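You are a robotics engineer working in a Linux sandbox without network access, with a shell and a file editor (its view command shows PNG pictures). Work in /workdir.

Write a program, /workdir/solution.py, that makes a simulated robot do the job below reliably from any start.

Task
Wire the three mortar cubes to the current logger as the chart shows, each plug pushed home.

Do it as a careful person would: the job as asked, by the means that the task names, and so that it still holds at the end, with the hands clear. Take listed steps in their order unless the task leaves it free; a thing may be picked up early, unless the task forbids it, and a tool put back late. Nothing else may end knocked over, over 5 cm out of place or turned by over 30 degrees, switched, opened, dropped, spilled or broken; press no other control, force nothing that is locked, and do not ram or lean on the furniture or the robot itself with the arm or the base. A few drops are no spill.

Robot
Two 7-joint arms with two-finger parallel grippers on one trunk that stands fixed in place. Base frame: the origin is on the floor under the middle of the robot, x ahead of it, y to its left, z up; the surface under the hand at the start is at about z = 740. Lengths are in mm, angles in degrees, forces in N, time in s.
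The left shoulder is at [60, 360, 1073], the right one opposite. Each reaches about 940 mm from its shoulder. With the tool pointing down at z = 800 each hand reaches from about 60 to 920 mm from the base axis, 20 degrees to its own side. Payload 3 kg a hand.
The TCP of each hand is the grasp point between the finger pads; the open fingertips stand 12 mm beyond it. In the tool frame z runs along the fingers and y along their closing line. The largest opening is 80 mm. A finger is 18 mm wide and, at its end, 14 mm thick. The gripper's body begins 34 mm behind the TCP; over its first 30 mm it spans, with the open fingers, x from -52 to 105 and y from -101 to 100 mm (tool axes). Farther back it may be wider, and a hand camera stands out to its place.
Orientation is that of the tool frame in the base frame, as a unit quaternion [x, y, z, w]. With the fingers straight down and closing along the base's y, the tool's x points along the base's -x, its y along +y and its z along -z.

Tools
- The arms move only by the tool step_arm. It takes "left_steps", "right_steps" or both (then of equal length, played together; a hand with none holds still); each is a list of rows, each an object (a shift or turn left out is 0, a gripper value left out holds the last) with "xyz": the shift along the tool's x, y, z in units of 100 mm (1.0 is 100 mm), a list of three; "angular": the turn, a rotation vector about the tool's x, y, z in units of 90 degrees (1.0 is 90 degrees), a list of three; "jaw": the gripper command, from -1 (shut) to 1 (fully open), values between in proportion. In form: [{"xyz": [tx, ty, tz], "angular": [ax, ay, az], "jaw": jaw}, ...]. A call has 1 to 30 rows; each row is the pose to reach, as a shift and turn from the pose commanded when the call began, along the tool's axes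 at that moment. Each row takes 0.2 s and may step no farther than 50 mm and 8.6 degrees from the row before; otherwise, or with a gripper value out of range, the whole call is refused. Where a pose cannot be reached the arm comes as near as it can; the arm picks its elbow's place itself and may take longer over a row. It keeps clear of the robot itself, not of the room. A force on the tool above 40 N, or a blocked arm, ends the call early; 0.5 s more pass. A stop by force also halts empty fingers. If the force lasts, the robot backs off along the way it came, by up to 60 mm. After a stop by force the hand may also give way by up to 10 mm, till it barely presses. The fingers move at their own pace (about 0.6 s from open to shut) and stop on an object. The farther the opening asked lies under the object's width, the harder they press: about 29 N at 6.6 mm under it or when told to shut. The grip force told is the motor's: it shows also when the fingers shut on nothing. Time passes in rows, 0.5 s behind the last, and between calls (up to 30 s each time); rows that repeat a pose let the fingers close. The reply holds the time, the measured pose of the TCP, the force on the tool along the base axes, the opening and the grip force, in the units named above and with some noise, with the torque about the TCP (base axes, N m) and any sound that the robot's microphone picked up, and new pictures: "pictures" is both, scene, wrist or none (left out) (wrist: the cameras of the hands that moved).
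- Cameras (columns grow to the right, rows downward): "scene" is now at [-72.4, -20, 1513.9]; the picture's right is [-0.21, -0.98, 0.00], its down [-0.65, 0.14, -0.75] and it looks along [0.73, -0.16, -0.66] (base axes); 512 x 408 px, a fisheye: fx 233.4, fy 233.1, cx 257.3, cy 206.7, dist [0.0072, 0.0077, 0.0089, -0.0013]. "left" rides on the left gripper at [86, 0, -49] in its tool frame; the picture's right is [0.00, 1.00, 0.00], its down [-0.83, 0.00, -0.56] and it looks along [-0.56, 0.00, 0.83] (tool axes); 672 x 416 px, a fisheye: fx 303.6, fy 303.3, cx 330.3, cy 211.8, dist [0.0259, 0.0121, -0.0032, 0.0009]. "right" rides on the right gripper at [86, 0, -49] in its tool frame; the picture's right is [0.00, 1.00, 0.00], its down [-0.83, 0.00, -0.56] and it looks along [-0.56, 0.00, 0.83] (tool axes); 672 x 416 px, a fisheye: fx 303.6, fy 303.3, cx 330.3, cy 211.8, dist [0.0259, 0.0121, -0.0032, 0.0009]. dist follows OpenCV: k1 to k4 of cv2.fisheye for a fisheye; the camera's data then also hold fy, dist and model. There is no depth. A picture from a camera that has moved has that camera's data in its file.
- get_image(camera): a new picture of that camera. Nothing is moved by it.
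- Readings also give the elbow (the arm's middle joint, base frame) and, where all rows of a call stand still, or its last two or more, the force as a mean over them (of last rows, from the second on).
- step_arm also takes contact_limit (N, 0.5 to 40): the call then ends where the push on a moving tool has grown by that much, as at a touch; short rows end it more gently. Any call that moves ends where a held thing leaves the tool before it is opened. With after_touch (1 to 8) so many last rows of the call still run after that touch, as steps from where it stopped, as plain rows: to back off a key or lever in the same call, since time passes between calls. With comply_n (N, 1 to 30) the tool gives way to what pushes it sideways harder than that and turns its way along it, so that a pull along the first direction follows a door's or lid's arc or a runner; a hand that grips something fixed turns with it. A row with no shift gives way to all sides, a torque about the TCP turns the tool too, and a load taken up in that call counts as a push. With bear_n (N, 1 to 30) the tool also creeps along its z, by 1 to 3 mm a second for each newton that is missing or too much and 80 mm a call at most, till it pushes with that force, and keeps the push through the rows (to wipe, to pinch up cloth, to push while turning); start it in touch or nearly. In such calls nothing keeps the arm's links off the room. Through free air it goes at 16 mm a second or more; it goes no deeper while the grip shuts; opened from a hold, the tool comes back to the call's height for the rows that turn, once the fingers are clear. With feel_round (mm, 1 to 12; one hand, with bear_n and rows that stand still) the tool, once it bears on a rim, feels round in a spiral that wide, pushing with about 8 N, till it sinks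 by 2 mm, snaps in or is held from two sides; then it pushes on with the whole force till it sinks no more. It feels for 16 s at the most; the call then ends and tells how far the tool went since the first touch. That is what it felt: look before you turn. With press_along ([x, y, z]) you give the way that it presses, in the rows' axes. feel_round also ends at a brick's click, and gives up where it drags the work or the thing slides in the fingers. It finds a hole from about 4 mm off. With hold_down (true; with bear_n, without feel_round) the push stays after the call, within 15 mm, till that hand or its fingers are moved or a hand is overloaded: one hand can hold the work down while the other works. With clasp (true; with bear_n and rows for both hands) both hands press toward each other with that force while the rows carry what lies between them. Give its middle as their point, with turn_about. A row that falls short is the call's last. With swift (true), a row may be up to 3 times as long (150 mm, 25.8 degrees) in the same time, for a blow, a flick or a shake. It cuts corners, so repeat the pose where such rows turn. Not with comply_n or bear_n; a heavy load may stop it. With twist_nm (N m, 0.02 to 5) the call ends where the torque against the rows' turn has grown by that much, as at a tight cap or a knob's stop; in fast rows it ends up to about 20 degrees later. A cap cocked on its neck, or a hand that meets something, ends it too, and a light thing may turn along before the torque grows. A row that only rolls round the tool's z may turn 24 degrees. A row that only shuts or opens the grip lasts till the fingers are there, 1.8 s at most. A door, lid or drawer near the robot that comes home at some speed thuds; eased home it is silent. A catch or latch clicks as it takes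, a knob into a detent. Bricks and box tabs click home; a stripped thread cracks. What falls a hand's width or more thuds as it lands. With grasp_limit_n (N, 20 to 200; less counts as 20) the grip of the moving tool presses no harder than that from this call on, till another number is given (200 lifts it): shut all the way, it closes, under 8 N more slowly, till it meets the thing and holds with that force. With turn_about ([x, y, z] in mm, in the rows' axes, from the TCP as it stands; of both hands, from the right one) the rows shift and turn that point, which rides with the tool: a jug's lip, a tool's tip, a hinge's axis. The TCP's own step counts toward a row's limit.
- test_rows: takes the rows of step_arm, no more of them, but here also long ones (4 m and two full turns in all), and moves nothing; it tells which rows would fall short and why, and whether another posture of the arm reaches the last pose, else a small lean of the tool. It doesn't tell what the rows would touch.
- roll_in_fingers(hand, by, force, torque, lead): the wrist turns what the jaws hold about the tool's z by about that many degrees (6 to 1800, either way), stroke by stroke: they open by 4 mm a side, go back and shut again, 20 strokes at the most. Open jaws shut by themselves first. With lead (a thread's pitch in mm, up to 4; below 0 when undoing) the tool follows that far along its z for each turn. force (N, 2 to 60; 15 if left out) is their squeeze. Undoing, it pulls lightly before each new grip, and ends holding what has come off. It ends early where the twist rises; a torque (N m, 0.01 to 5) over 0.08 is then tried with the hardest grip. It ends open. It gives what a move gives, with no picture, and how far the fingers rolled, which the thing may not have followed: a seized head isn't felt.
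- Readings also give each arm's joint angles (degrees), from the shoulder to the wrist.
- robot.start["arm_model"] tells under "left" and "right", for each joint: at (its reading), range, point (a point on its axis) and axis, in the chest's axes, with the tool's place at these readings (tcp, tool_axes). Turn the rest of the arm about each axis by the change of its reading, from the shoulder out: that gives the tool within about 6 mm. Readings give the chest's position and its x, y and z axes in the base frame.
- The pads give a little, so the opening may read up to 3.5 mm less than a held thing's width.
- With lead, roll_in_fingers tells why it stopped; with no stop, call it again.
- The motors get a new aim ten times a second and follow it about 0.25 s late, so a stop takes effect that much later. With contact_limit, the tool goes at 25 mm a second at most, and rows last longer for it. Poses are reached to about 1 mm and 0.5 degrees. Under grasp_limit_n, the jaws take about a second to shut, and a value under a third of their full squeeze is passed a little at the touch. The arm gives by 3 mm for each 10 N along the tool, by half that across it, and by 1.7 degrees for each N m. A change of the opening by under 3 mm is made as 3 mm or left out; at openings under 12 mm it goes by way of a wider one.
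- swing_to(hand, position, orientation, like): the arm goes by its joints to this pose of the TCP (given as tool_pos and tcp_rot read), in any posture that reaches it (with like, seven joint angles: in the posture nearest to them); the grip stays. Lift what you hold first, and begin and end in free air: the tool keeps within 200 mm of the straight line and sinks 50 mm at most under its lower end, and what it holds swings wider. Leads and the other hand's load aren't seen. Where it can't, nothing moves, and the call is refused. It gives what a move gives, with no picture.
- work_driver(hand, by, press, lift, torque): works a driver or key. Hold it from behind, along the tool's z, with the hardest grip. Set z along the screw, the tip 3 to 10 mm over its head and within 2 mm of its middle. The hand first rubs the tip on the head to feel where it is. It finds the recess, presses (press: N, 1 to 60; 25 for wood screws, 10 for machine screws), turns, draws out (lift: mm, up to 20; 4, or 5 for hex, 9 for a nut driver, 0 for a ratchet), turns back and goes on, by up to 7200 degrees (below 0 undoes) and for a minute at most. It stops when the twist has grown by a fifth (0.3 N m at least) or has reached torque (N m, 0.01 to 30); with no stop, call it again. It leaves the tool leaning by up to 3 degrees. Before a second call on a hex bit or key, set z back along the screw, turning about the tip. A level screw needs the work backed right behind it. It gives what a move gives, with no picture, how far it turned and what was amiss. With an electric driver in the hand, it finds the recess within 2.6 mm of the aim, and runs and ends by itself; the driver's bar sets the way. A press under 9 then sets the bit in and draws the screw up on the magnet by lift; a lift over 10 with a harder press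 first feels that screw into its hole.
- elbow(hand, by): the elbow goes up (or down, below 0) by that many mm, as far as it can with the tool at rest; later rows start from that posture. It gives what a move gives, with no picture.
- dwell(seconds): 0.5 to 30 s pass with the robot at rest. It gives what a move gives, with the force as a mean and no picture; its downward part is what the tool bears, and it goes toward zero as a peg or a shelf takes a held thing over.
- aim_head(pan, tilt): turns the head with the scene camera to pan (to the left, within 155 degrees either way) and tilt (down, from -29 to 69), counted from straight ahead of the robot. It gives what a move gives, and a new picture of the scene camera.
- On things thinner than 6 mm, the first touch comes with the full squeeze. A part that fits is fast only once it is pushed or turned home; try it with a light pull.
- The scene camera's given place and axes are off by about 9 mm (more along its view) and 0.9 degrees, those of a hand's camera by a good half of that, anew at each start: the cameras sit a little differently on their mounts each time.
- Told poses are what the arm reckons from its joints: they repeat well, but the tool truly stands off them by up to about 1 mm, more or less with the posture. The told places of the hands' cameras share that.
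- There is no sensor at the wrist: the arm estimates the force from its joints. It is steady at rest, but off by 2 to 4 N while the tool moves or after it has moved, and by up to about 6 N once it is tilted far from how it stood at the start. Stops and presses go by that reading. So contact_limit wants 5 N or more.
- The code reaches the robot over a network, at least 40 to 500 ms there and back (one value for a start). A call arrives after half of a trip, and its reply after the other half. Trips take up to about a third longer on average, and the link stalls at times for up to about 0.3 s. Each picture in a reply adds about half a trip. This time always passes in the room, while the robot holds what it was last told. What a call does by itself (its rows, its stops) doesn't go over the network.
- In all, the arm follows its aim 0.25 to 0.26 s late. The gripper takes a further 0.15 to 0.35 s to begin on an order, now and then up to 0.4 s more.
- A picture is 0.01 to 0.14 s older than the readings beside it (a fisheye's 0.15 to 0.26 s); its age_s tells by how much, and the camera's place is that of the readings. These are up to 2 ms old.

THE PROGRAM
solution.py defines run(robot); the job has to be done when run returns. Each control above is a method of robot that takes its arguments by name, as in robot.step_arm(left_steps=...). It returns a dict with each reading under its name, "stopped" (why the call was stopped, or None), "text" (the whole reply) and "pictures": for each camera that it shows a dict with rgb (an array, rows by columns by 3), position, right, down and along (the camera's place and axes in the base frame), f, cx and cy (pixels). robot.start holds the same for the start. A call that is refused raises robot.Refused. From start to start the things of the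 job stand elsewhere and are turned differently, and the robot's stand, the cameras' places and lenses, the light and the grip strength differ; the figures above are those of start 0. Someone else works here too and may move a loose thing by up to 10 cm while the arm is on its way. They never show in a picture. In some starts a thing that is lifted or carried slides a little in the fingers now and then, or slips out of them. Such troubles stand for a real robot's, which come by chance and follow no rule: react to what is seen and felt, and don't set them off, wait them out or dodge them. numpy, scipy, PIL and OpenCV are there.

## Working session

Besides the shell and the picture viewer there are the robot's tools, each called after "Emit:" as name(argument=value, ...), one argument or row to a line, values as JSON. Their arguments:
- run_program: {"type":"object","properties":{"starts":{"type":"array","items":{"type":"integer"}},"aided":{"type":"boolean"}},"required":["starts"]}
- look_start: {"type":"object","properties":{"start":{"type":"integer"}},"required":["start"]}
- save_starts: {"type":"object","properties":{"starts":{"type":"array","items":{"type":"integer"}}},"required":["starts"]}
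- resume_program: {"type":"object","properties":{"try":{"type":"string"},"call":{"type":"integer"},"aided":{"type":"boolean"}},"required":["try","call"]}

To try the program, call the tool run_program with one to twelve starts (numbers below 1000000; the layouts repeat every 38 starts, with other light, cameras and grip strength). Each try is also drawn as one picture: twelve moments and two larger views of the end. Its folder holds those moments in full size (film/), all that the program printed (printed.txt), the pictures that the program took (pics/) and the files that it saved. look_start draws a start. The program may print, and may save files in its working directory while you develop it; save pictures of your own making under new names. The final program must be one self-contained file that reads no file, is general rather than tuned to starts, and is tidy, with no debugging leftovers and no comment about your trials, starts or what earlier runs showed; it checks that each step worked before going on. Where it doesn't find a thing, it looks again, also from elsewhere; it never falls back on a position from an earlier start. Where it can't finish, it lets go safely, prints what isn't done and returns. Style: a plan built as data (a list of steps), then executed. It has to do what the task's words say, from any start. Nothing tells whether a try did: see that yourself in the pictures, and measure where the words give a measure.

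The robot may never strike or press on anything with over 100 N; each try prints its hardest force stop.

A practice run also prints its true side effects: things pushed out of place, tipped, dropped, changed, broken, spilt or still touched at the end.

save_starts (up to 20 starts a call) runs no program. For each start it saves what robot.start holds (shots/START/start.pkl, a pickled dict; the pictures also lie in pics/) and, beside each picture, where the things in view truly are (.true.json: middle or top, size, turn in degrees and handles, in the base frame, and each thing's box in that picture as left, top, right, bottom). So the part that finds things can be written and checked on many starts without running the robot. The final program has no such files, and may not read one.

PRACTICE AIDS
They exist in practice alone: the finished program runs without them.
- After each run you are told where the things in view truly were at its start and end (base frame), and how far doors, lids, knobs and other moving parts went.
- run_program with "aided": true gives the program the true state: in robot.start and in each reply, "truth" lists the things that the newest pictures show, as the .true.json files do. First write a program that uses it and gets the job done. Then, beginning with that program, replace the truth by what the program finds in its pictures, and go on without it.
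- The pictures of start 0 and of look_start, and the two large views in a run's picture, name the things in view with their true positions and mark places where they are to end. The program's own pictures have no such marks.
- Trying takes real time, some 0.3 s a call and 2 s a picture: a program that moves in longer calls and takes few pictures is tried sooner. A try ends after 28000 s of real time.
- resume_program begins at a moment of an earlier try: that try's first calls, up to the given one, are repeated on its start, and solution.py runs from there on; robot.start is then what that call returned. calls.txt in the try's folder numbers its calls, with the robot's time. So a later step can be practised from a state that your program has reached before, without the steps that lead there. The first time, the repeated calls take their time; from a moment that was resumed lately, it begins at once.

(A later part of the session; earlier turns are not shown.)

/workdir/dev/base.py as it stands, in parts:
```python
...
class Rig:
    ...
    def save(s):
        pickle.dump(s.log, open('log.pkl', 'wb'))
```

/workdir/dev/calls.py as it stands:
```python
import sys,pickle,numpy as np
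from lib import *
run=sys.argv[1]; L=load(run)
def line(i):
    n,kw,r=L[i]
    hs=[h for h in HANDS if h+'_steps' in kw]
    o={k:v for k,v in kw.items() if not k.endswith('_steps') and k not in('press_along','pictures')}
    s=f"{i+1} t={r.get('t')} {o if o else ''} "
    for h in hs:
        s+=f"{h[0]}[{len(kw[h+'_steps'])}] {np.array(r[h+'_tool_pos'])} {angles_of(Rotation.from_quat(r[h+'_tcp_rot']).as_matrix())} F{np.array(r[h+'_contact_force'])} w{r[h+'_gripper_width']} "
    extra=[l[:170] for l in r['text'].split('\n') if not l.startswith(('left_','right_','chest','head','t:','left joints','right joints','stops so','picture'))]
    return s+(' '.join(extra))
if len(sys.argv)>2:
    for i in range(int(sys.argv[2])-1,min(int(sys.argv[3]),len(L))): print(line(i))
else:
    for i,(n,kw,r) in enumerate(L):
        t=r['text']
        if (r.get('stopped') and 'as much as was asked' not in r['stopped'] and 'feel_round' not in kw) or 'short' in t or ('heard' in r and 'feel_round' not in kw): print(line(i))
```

View /workdir/dev/m0.png

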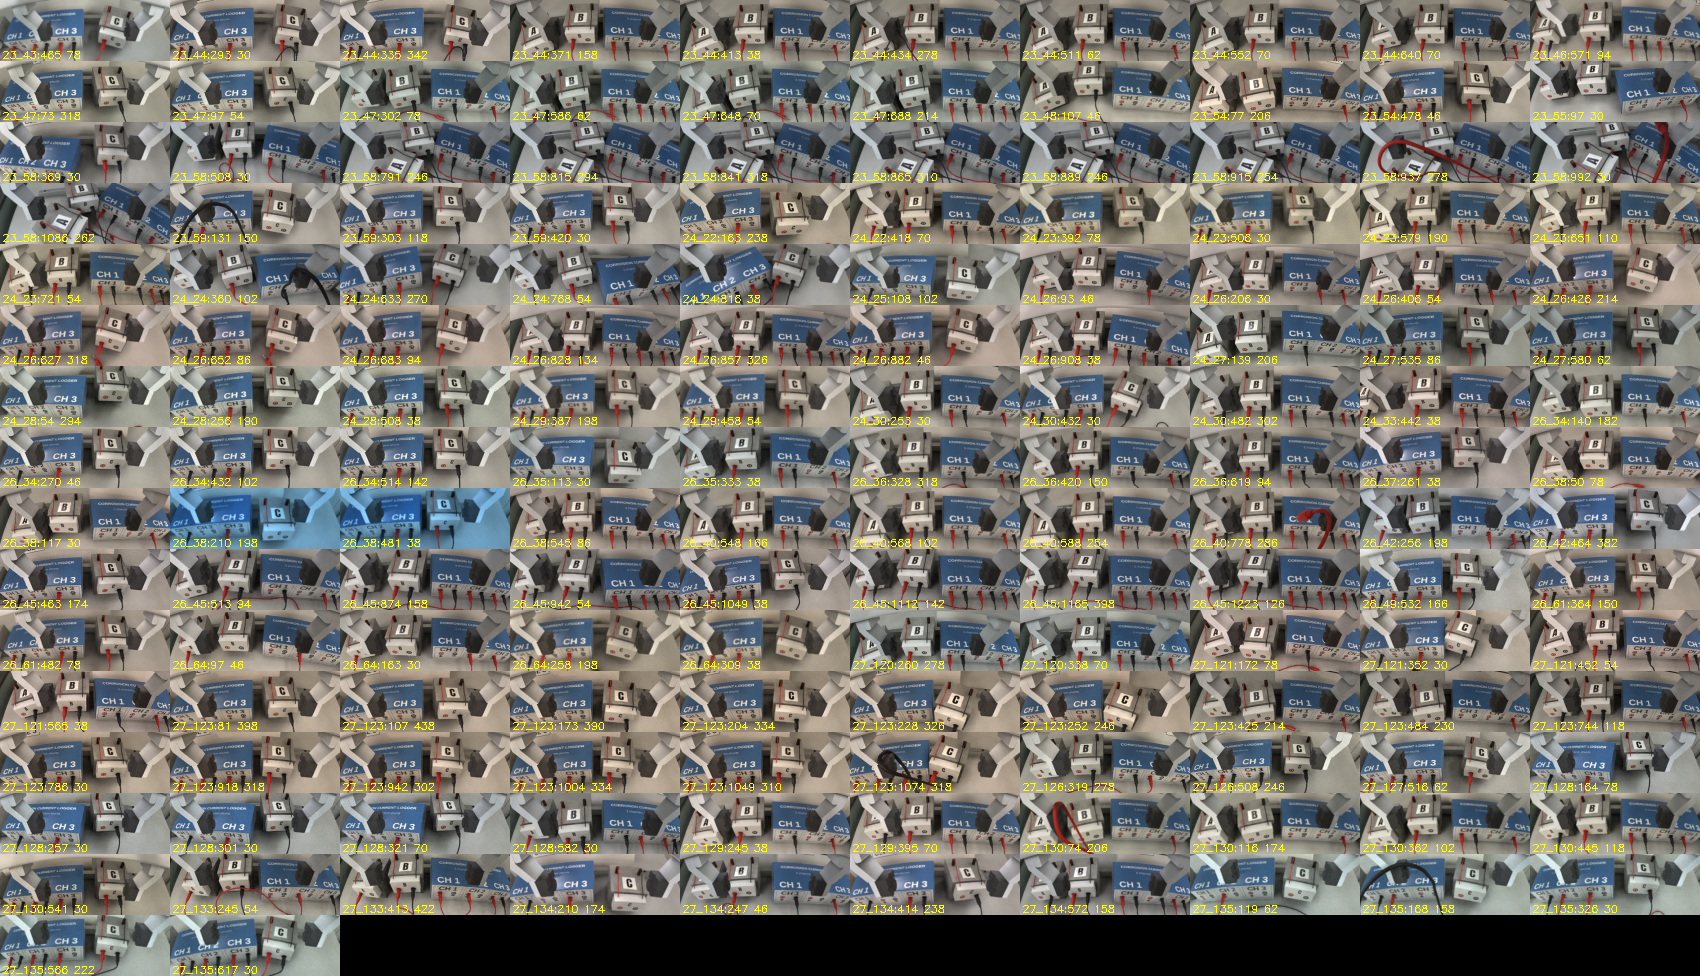

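```bash
cd /workdir/dev && python3 calls.py 027_start130 60 74 | cut -c1-150; sed -n 64,70p ../runs/027_start130/calls.txt | cut -c1-200; echo; python3 calls.py 023_start59 118 127 | cut -c1-150;  echo; python3 calls.py 027_start135 156 164 | cut -c1-150
```

```text
60 t=151.9 {'contact_limit': 5.0} l[9] [573.8 228.6 752.6] [-17.    4.1   0. ] F[ 0.1 -2.1  1.4] w14.8 stopped in row 9 (left hand): the force on the 
61 t=152.7  l[1] [573.8 228.5 752.6] [-17.    4.1   0. ] F[ 0.2 -2.2  1.2] w14.8 
62 t=155.3  l[8] [573.9 228.5 752.6] [-17.    4.1   0. ] F[ 0.2 -2.1  1.3] w2.3 
63 t=161.2 {'contact_limit': 5.0} l[8] [573.7 228.9 884.5] [-17.    4.1   0. ] F[ 0.4 -1.2 -0.9] w2.3 
64 t=169.0 {'contact_limit': 5.0} l[11] [391.1 239.9 885.1] [-17.    4.1   0. ] F[ 1.3 -2.1  0.4] w2.3 
65 t=174.3 {'contact_limit': 9.0} l[7] [390.6 239.6 768.7] [-17.    4.1   0. ] F[ 0.9 -2.3  1.4] w2.3 
66 t=176.9 {'contact_limit': 5.0} l[9] [391.1 239.3 755.8] [-17.    4.1   0. ] F[-1.2 -1.7  0.8] w2.3 stopped in row 9 (left hand): the force on the t
67 t=177.7  l[1] [391.2 239.4 755.8] [-17.    4.1   0. ] F[-1.2 -1.5  0.8] w2.3 
68 t=181.0  l[10] [391.2 239.3 756.1] [-17.    4.1   0. ] F[-1.4 -1.7  0.4] w22.0 
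69 t=182.4  l[4] [390.9 239.6 806.4] [-17.    4.1   0. ] F[ 0.1 -0.4  0.2] w22.0 
70 t=183.5  l[3] [390.7 240.  904.8] [-17.    4.1   0. ] F[ 1.4 -1.3 -1.1] w22.0 
71 t=184.5  l[2] [391.9 239.2 959.5] [-17.1   4.2  -0.1] F[ 3.8 -5.4 -3. ] w21.3 
72 t=186.6 {'hand': 'left', 'position': [539.8906453509746, 179.37215582764557, 1000.0], 'orientation': [0.0, 0.9876883405951378, 0.0, -0.156434465040
73 t=188.9 {'hand': 'right', 'position': [539.8906453509746, -140.62784417235443, 1000.0], 'orientation': [0.0, 0.9876883405951378, 0.0, -0.1564344650
74 t=190.3  l[2] [ 539.6  179.4 1000.5] [  0.  -17.9   0.1] F[-0.3  0.3 -0.1] w79.8 r[2] [ 539.5 -140.9  999.7] [  0.1 -17.8   0.1] F[-0.4 -0.4  0.3] 
64 169.0 s step_arm
65 174.3 s step_arm
66 176.9 s step_arm
67 177.7 s step_arm
68 181.0 s step_arm
69 182.4 s step_arm
70 183.5 s step_arm

118 t=281.3  r[1] [ 584.4 -235.7  753. ] [22.1  3.9  0.2] F[ 0.4 -0.6  2. ] w15.1 
119 t=283.9  r[8] [ 584.4 -235.6  753. ] [22.1  3.9  0.2] F[ 0.4 -0.5  2. ] w2.5 
120 t=289.9 {'contact_limit': 5.0} r[8] [ 584.5 -235.   885.5] [22.1  3.9  0.2] F[0.  0.2 0.5] w2.5 
121 t=296.7 {'contact_limit': 5.0} r[9] [ 429.6 -248.3  884.5] [22.1  3.9  0.1] F[ 1.  -0.3  0.9] w2.5 
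122 t=298.7  r[7] [ 430.  -249.   772.8] [21.7  4.4 -0.1] F[-0.3  0.2  1.1] w2.5 
123 t=302.0 {'contact_limit': 5.0} r[11] [ 429.9 -248.9  753. ] [21.7  4.3 -0.2] F[-0.3 -0.6  2. ] w2.5 stopped in row 11 (right hand): the force on t
124 t=302.8  r[1] [ 429.5 -248.9  754. ] [21.7  4.3 -0.2] F[-0.1  0.1  0.9] w2.5 
125 t=305.8  r[10] [ 429.6 -248.9  754. ] [21.7  4.3 -0.2] F[-0.1  0.1  0.9] w22.0 
126 t=307.3  r[4] [ 429.7 -249.7  803.5] [21.7  4.3 -0.2] F[ 0.5 -0.4  0.2] w22.0 
127 t=309.2  r[3] [ 431.1 -249.8  905.1] [21.7  4.3 -0.2] F[-0.3 -0.2  0. ] w22.0 

156 t=398.0  r[8] [ 578.1 -239.2  752.5] [22.  4.  0.] F[ 0.3 -0.6  1.5] w1.8 
157 t=404.0 {'contact_limit': 5.0} r[8] [ 578.2 -239.1  884.7] [22.  4.  0.] F[ 0.6 -0.3 -1.8] w1.8 
158 t=411.3 {'contact_limit': 5.0} r[10] [ 410.3 -232.1  885. ] [22.   4.1  0. ] F[ 1.8 -0.7 -1.5] w1.8 
159 t=416.6 {'contact_limit': 9.0} r[7] [ 409.5 -231.9  768.8] [22.   4.1  0. ] F[ 1.5  0.  -0.5] w1.8 
160 t=419.0 {'contact_limit': 5.0} r[9] [ 410.  -232.2  756.1] [22.  4.  0.] F[0.9 0.5 0.4] w1.8 stopped in row 9 (right hand): the force on the tool 
161 t=419.8  r[1] [ 409.9 -232.2  756.2] [22.  4.  0.] F[ 0.8  0.6 -0.1] w1.8 
162 t=422.8  r[12] [ 409.9 -231.6  756.1] [22.  4.  0.] F[ 1.2 -0.2 -0.5] w21.6 
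163 t=424.2  r[4] [ 409.8 -231.8  806.4] [22.  4.  0.] F[ 0.  -0.5 -1.4] w21.6 
164 t=425.4  r[3] [ 409.3 -231.4  904.3] [22.  4.  0.] F[ 1.3  0.3 -1.9] w21.6 
```

```bash
cd /workdir && cat > solution.py <<'EOF'
import numpy as np
from PIL import Image
def run(robot):
    ims=[]
    def shot(r=None):
        ims.append(robot.get_image(camera="left")["pictures"]["left"]["rgb"][::-1,::-1])
    def step(rows): return robot.step_arm(left_steps=rows,pictures="none")
    shot()
    step([{"jaw":w/40-1} for w in (5,8,11,14,17,22) for _ in range(2)]+[{"jaw":22/40-1}]*2); shot()
    step([{"jaw":w/40-1} for w in (26,29,32,35,56) for _ in range(2)]+[{"jaw":56/40-1}]*2); shot()
    step([{"xyz":[0,0,-0.125*k]} for k in (1,2,3,4,4)]); shot()
    step([{"xyz":[0,0,-0.33*k]} for k in (1,2,3,3)]); shot()
    step([{"xyz":[0,0,-0.27*k]} for k in (1,2,2)]); shot()
    Image.fromarray(np.vstack([np.hstack(ims[:3]),np.hstack(ims[3:])])).save("mine.png")
EOF
```

```text
(no output)
```

Emit:
resume_program(
  try="027_start130",
  call=67,
)

```text
start 130: the program ran to its end; ended at 198 s after 11 calls; force stops 0; side effects: lg red lead2 is still touched; picture: runs/028_start130/film.png
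truly, at the start (base frame, mm): red lead middle [410.0, 352.0, 742.0]; red plug middle [393.0, 160.0, 746.0], turned 1.0 degrees; red plug middle [433.0, 160.0, 746.0], turned 178.0 degrees; black lead middle [465.0, 255.0, 743.0]; black plug middle [447.0, 62.0, 746.0], turned 36.0 degrees; black plug middle [481.0, 82.0, 746.0], turned 40.0 degrees; red lead middle [552.0, 246.0, 743.0]; red plug middle [589.0, 56.0, 746.0], turned 17.0 degrees; red plug middle [627.0, 68.0, 746.0], turned 17.0 degrees; black lead middle [367.0, -272.0, 742.0]; black plug middle [385.0, -79.0, 746.0], turned -11.0 degrees; black plug middle [424.0, -87.0, 746.0], turned -11.0 degrees; red lead middle [480.0, -261.0, 743.0]; red plug middle [461.0, -67.0, 746.0], turned 1.0 degrees; red plug middle [500.0, -73.0, 746.0], turned -15.0 degrees; black lead middle [482.0, -296.0, 743.0]
truly, at the end (base frame, mm): red lead middle [409.0, 345.0, 742.0]; red plug middle [391.0, 145.0, 746.0], turned 5.0 degrees; red plug middle [433.0, 161.0, 746.0], turned 177.0 degrees; black lead middle [426.0, 248.0, 810.0]; black plug middle [447.0, 60.0, 746.0], turned -147.0 degrees; black plug middle [462.0, 161.0, 795.0], turned -34.0 degrees; red lead middle [469.0, 169.0, 876.0]; red plug middle [642.0, -43.0, 780.0], turned 68.0 degrees; red plug middle [435.0, 256.0, 773.0], turned -131.0 degrees; black lead middle [367.0, -272.0, 742.0]; black plug middle [385.0, -79.0, 746.0], turned -11.0 degrees; black plug middle [424.0, -87.0, 746.0], turned -11.0 degrees; red lead middle [480.0, -261.0, 743.0]; red plug middle [461.0, -67.0, 746.0], turned 1.0 degrees; red plug middle [500.0, -73.0, 746.0], turned -15.0 degrees; black lead middle [482.0, -296.0, 743.0]
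```

View /workdir/runs/028_start130/mine.png

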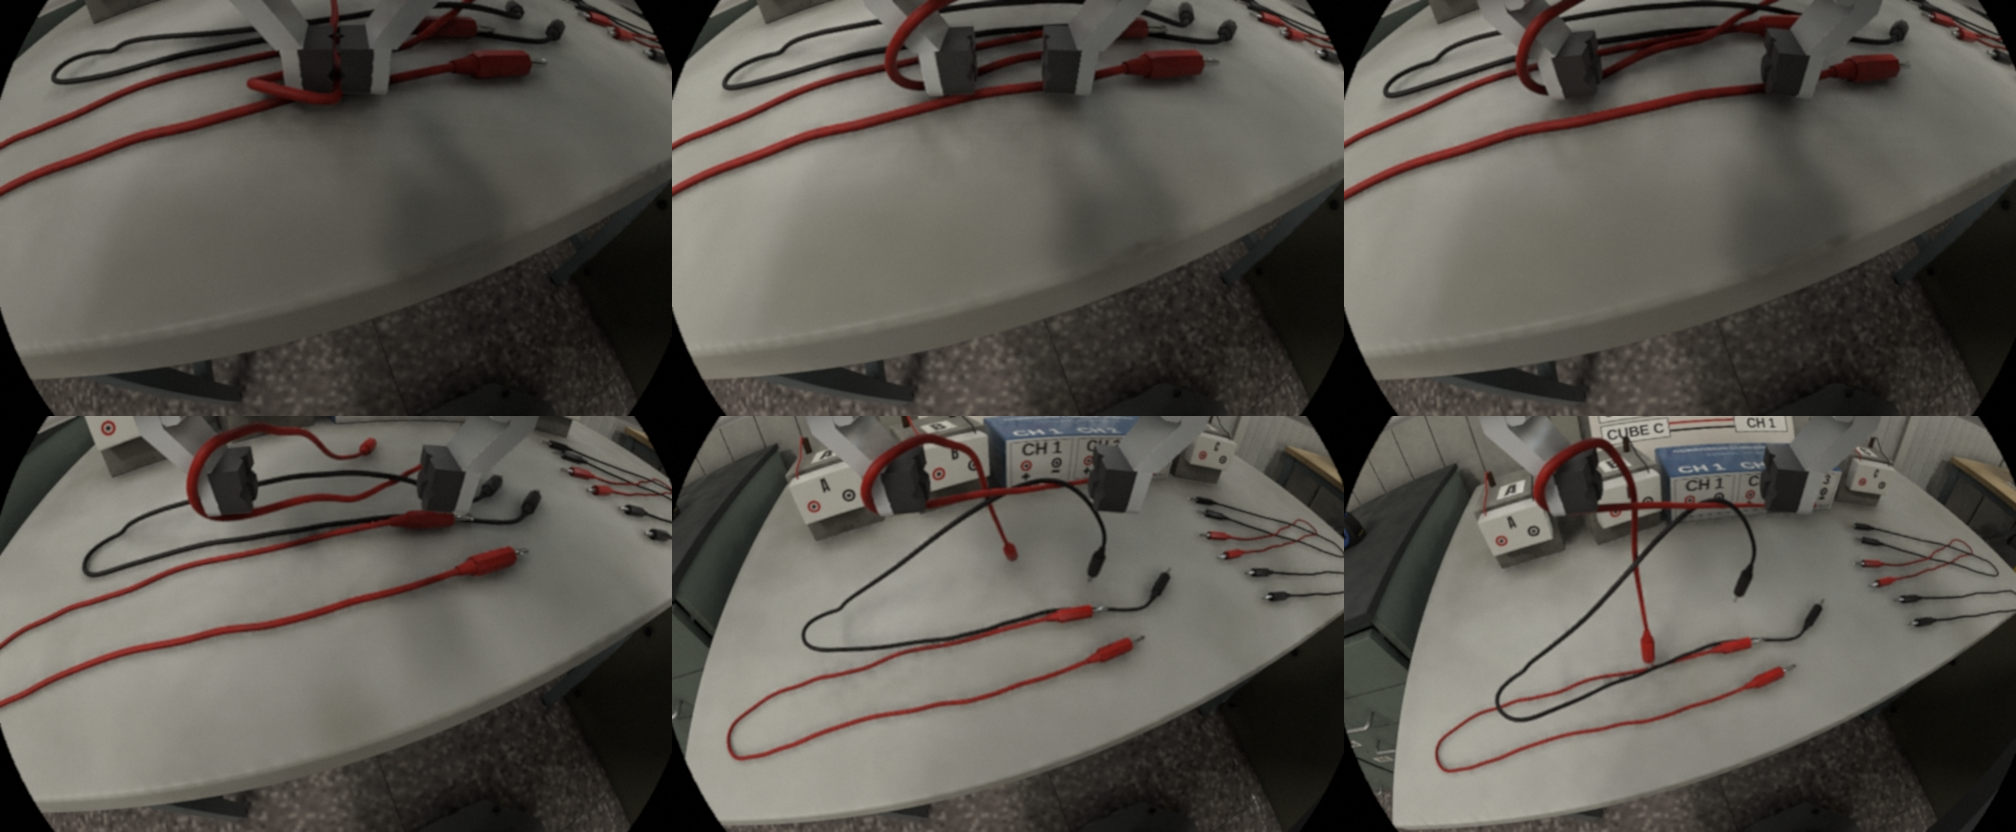

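```bash
cd /workdir && cat > solution.py <<'EOF'
import numpy as np
from PIL import Image
from scipy.spatial.transform import Rotation
def run(robot):
    ims=[]; A=Rotation.from_quat(robot.start["left_tcp_rot"]).as_matrix()
    def shot(r=None):
        ims.append(robot.get_image(camera="left")["pictures"]["left"]["rgb"][::-1,::-1])
    def step(rows): return robot.step_arm(left_steps=rows,pictures="none")
    def by(v,n): step([{"xyz":(np.array(v)@A*min(k,n)/n/100).tolist()} for k in range(1,n+2)])
    step([{"jaw":w/40-1} for w in (5,8,11,14,17,22) for _ in range(2)]+[{"jaw":22/40-1}]*2); shot()
    by((22,-1,5),2); shot()
    by((22,-1,5),2); shot()
    by((0,0,45),3); shot()
    by((0,0,95),3); shot()
    by((0,0,55),2); shot()
    Image.fromarray(np.vstack([np.hstack(ims[:3]),np.hstack(ims[3:])])).resize((1512,624)).save("mine.png")
EOF
```

```text
(no output)
```

Emit:
resume_program(
  try="027_start130",
  call=67,
)

```text
start 130: the program ran to its end; ended at 188 s after 12 calls; force stops 0; side effects: lg red lead2 is still touched; picture: runs/029_start130/film.png
truly, at the start (base frame, mm): red lead middle [410.0, 352.0, 742.0]; red plug middle [393.0, 160.0, 746.0], turned 1.0 degrees; red plug middle [433.0, 160.0, 746.0], turned 178.0 degrees; black lead middle [465.0, 255.0, 743.0]; black plug middle [447.0, 62.0, 746.0], turned 36.0 degrees; black plug middle [481.0, 82.0, 746.0], turned 40.0 degrees; red lead middle [552.0, 246.0, 743.0]; red plug middle [589.0, 56.0, 746.0], turned 17.0 degrees; red plug middle [627.0, 68.0, 746.0], turned 17.0 degrees; black lead middle [367.0, -272.0, 742.0]; black plug middle [385.0, -79.0, 746.0], turned -11.0 degrees; black plug middle [424.0, -87.0, 746.0], turned -11.0 degrees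; red lead middle [480.0, -261.0, 743.0]; red plug middle [461.0, -67.0, 746.0], turned 1.0 degrees; red plug middle [500.0, -73.0, 746.0], turned -15.0 degrees; black lead middle [482.0, -296.0, 743.0]
truly, at the end (base frame, mm): red lead middle [411.0, 352.0, 742.0]; red plug middle [393.0, 159.0, 746.0], turned -4.0 degrees; red plug middle [433.0, 160.0, 746.0], turned -180.0 degrees; black lead middle [466.0, 245.0, 771.0]; black plug middle [447.0, 61.0, 746.0], turned 32.0 degrees; black plug middle [475.0, 106.0, 763.0], turned -28.0 degrees; red lead middle [491.0, 152.0, 853.0]; red plug middle [655.0, -52.0, 780.0], turned 98.0 degrees; red plug middle [479.0, 266.0, 773.0], turned -30.0 degrees; black lead middle [367.0, -272.0, 742.0]; black plug middle [385.0, -79.0, 746.0], turned -11.0 degrees; black plug middle [424.0, -87.0, 746.0], turned -11.0 degrees; red lead middle [480.0, -261.0, 743.0]; red plug middle [461.0, -67.0, 746.0], turned 1.0 degrees; red plug middle [500.0, -73.0, 746.0], turned -15.0 degrees; black lead middle [482.0, -296.0, 743.0]
```

View /workdir/runs/029_start130/mine.png

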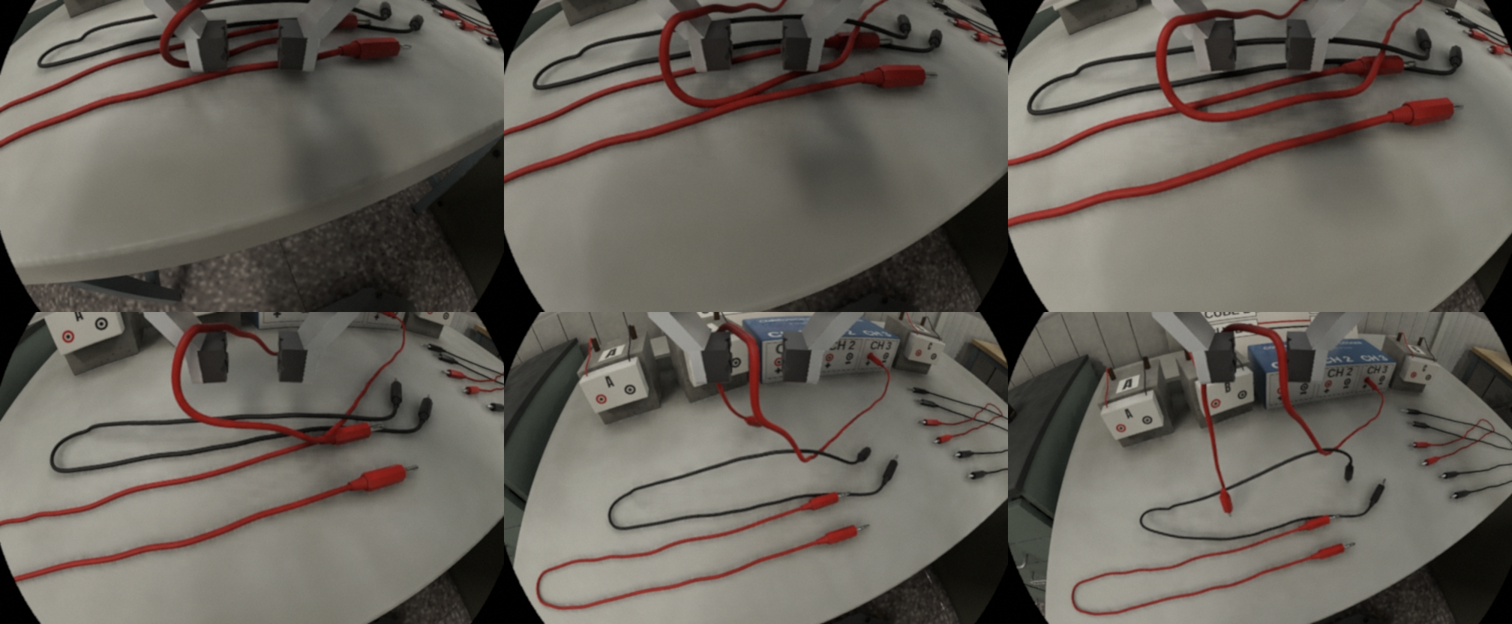

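```bash
cd /workdir && cat > solution.py <<'EOF'
import numpy as np
from PIL import Image
from scipy.spatial.transform import Rotation
def run(robot):
    ims=[]; hand="left" if robot.start["left_gripper_width"]<10 else "right"; A=Rotation.from_quat(robot.start[hand+"_tcp_rot"]).as_matrix()
    def shot(r=None):
        ims.append(robot.get_image(camera=hand)["pictures"][hand]["rgb"][::-1,::-1])
    def step(rows): return robot.step_arm(pictures="none",**{hand+"_steps":rows})
    def by(v,n): step([{"xyz":(np.array(v)@A*min(k,n)/n/100).tolist()} for k in range(1,n+2)])
    by((0,0,797-robot.start[hand+"_tool_pos"][2]),5); shot()
    step([{"jaw":w/40-1} for w in (5,8,11,14,17,22) for _ in range(2)]+[{"jaw":22/40-1}]*2); shot()
    by((0,0,50),3); shot()
    by((0,0,100),3); shot()
    Image.fromarray(np.vstack([np.hstack(ims[:2]),np.hstack(ims[2:])])).resize((1008,624)).save("mine.png")
EOF
```

```text
(no output)
```

Emit:
resume_program(
  try="027_start130",
  call=67,
)

```text
start 130: the program ran to its end; ended at 186 s after 8 calls; force stops 0; side effects: none; picture: runs/030_start130/film.png
truly, at the start (base frame, mm): red lead middle [410.0, 352.0, 742.0]; red plug middle [393.0, 160.0, 746.0], turned 1.0 degrees; red plug middle [433.0, 160.0, 746.0], turned 178.0 degrees; black lead middle [465.0, 255.0, 743.0]; black plug middle [447.0, 62.0, 746.0], turned 36.0 degrees; black plug middle [481.0, 82.0, 746.0], turned 40.0 degrees; red lead middle [552.0, 246.0, 743.0]; red plug middle [589.0, 56.0, 746.0], turned 17.0 degrees; red plug middle [627.0, 68.0, 746.0], turned 17.0 degrees; black lead middle [367.0, -272.0, 742.0]; black plug middle [385.0, -79.0, 746.0], turned -11.0 degrees; black plug middle [424.0, -87.0, 746.0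], turned -11.0 degrees; red lead middle [480.0, -261.0, 743.0]; red plug middle [461.0, -67.0, 746.0], turned 1.0 degrees; red plug middle [500.0, -73.0, 746.0], turned -15.0 degrees; black lead middle [482.0, -296.0, 743.0]
truly, at the end (base frame, mm): red lead middle [410.0, 352.0, 742.0]; red plug middle [393.0, 160.0, 746.0], turned 1.0 degrees; red plug middle [433.0, 160.0, 746.0], turned 1.0 degrees; black lead middle [458.0, 245.0, 746.0]; black plug middle [447.0, 61.0, 746.0], turned -148.0 degrees; black plug middle [478.0, 78.0, 746.0], turned -129.0 degrees; red lead middle [483.0, 144.0, 754.0]; red plug middle [655.0, -52.0, 780.0], turned 98.0 degrees; red plug middle [585.0, 153.0, 746.0], turned -123.0 degrees; black lead middle [367.0, -272.0, 742.0]; black plug middle [385.0, -79.0, 746.0], turned -11.0 degrees; black plug middle [424.0, -87.0, 746.0], turned -11.0 degrees; red lead middle [480.0, -261.0, 743.0]; red plug middle [461.0, -67.0, 746.0], turned 1.0 degrees; red plug middle [500.0, -73.0, 746.0], turned -15.0 degrees; black lead middle [482.0, -296.0, 743.0]
```

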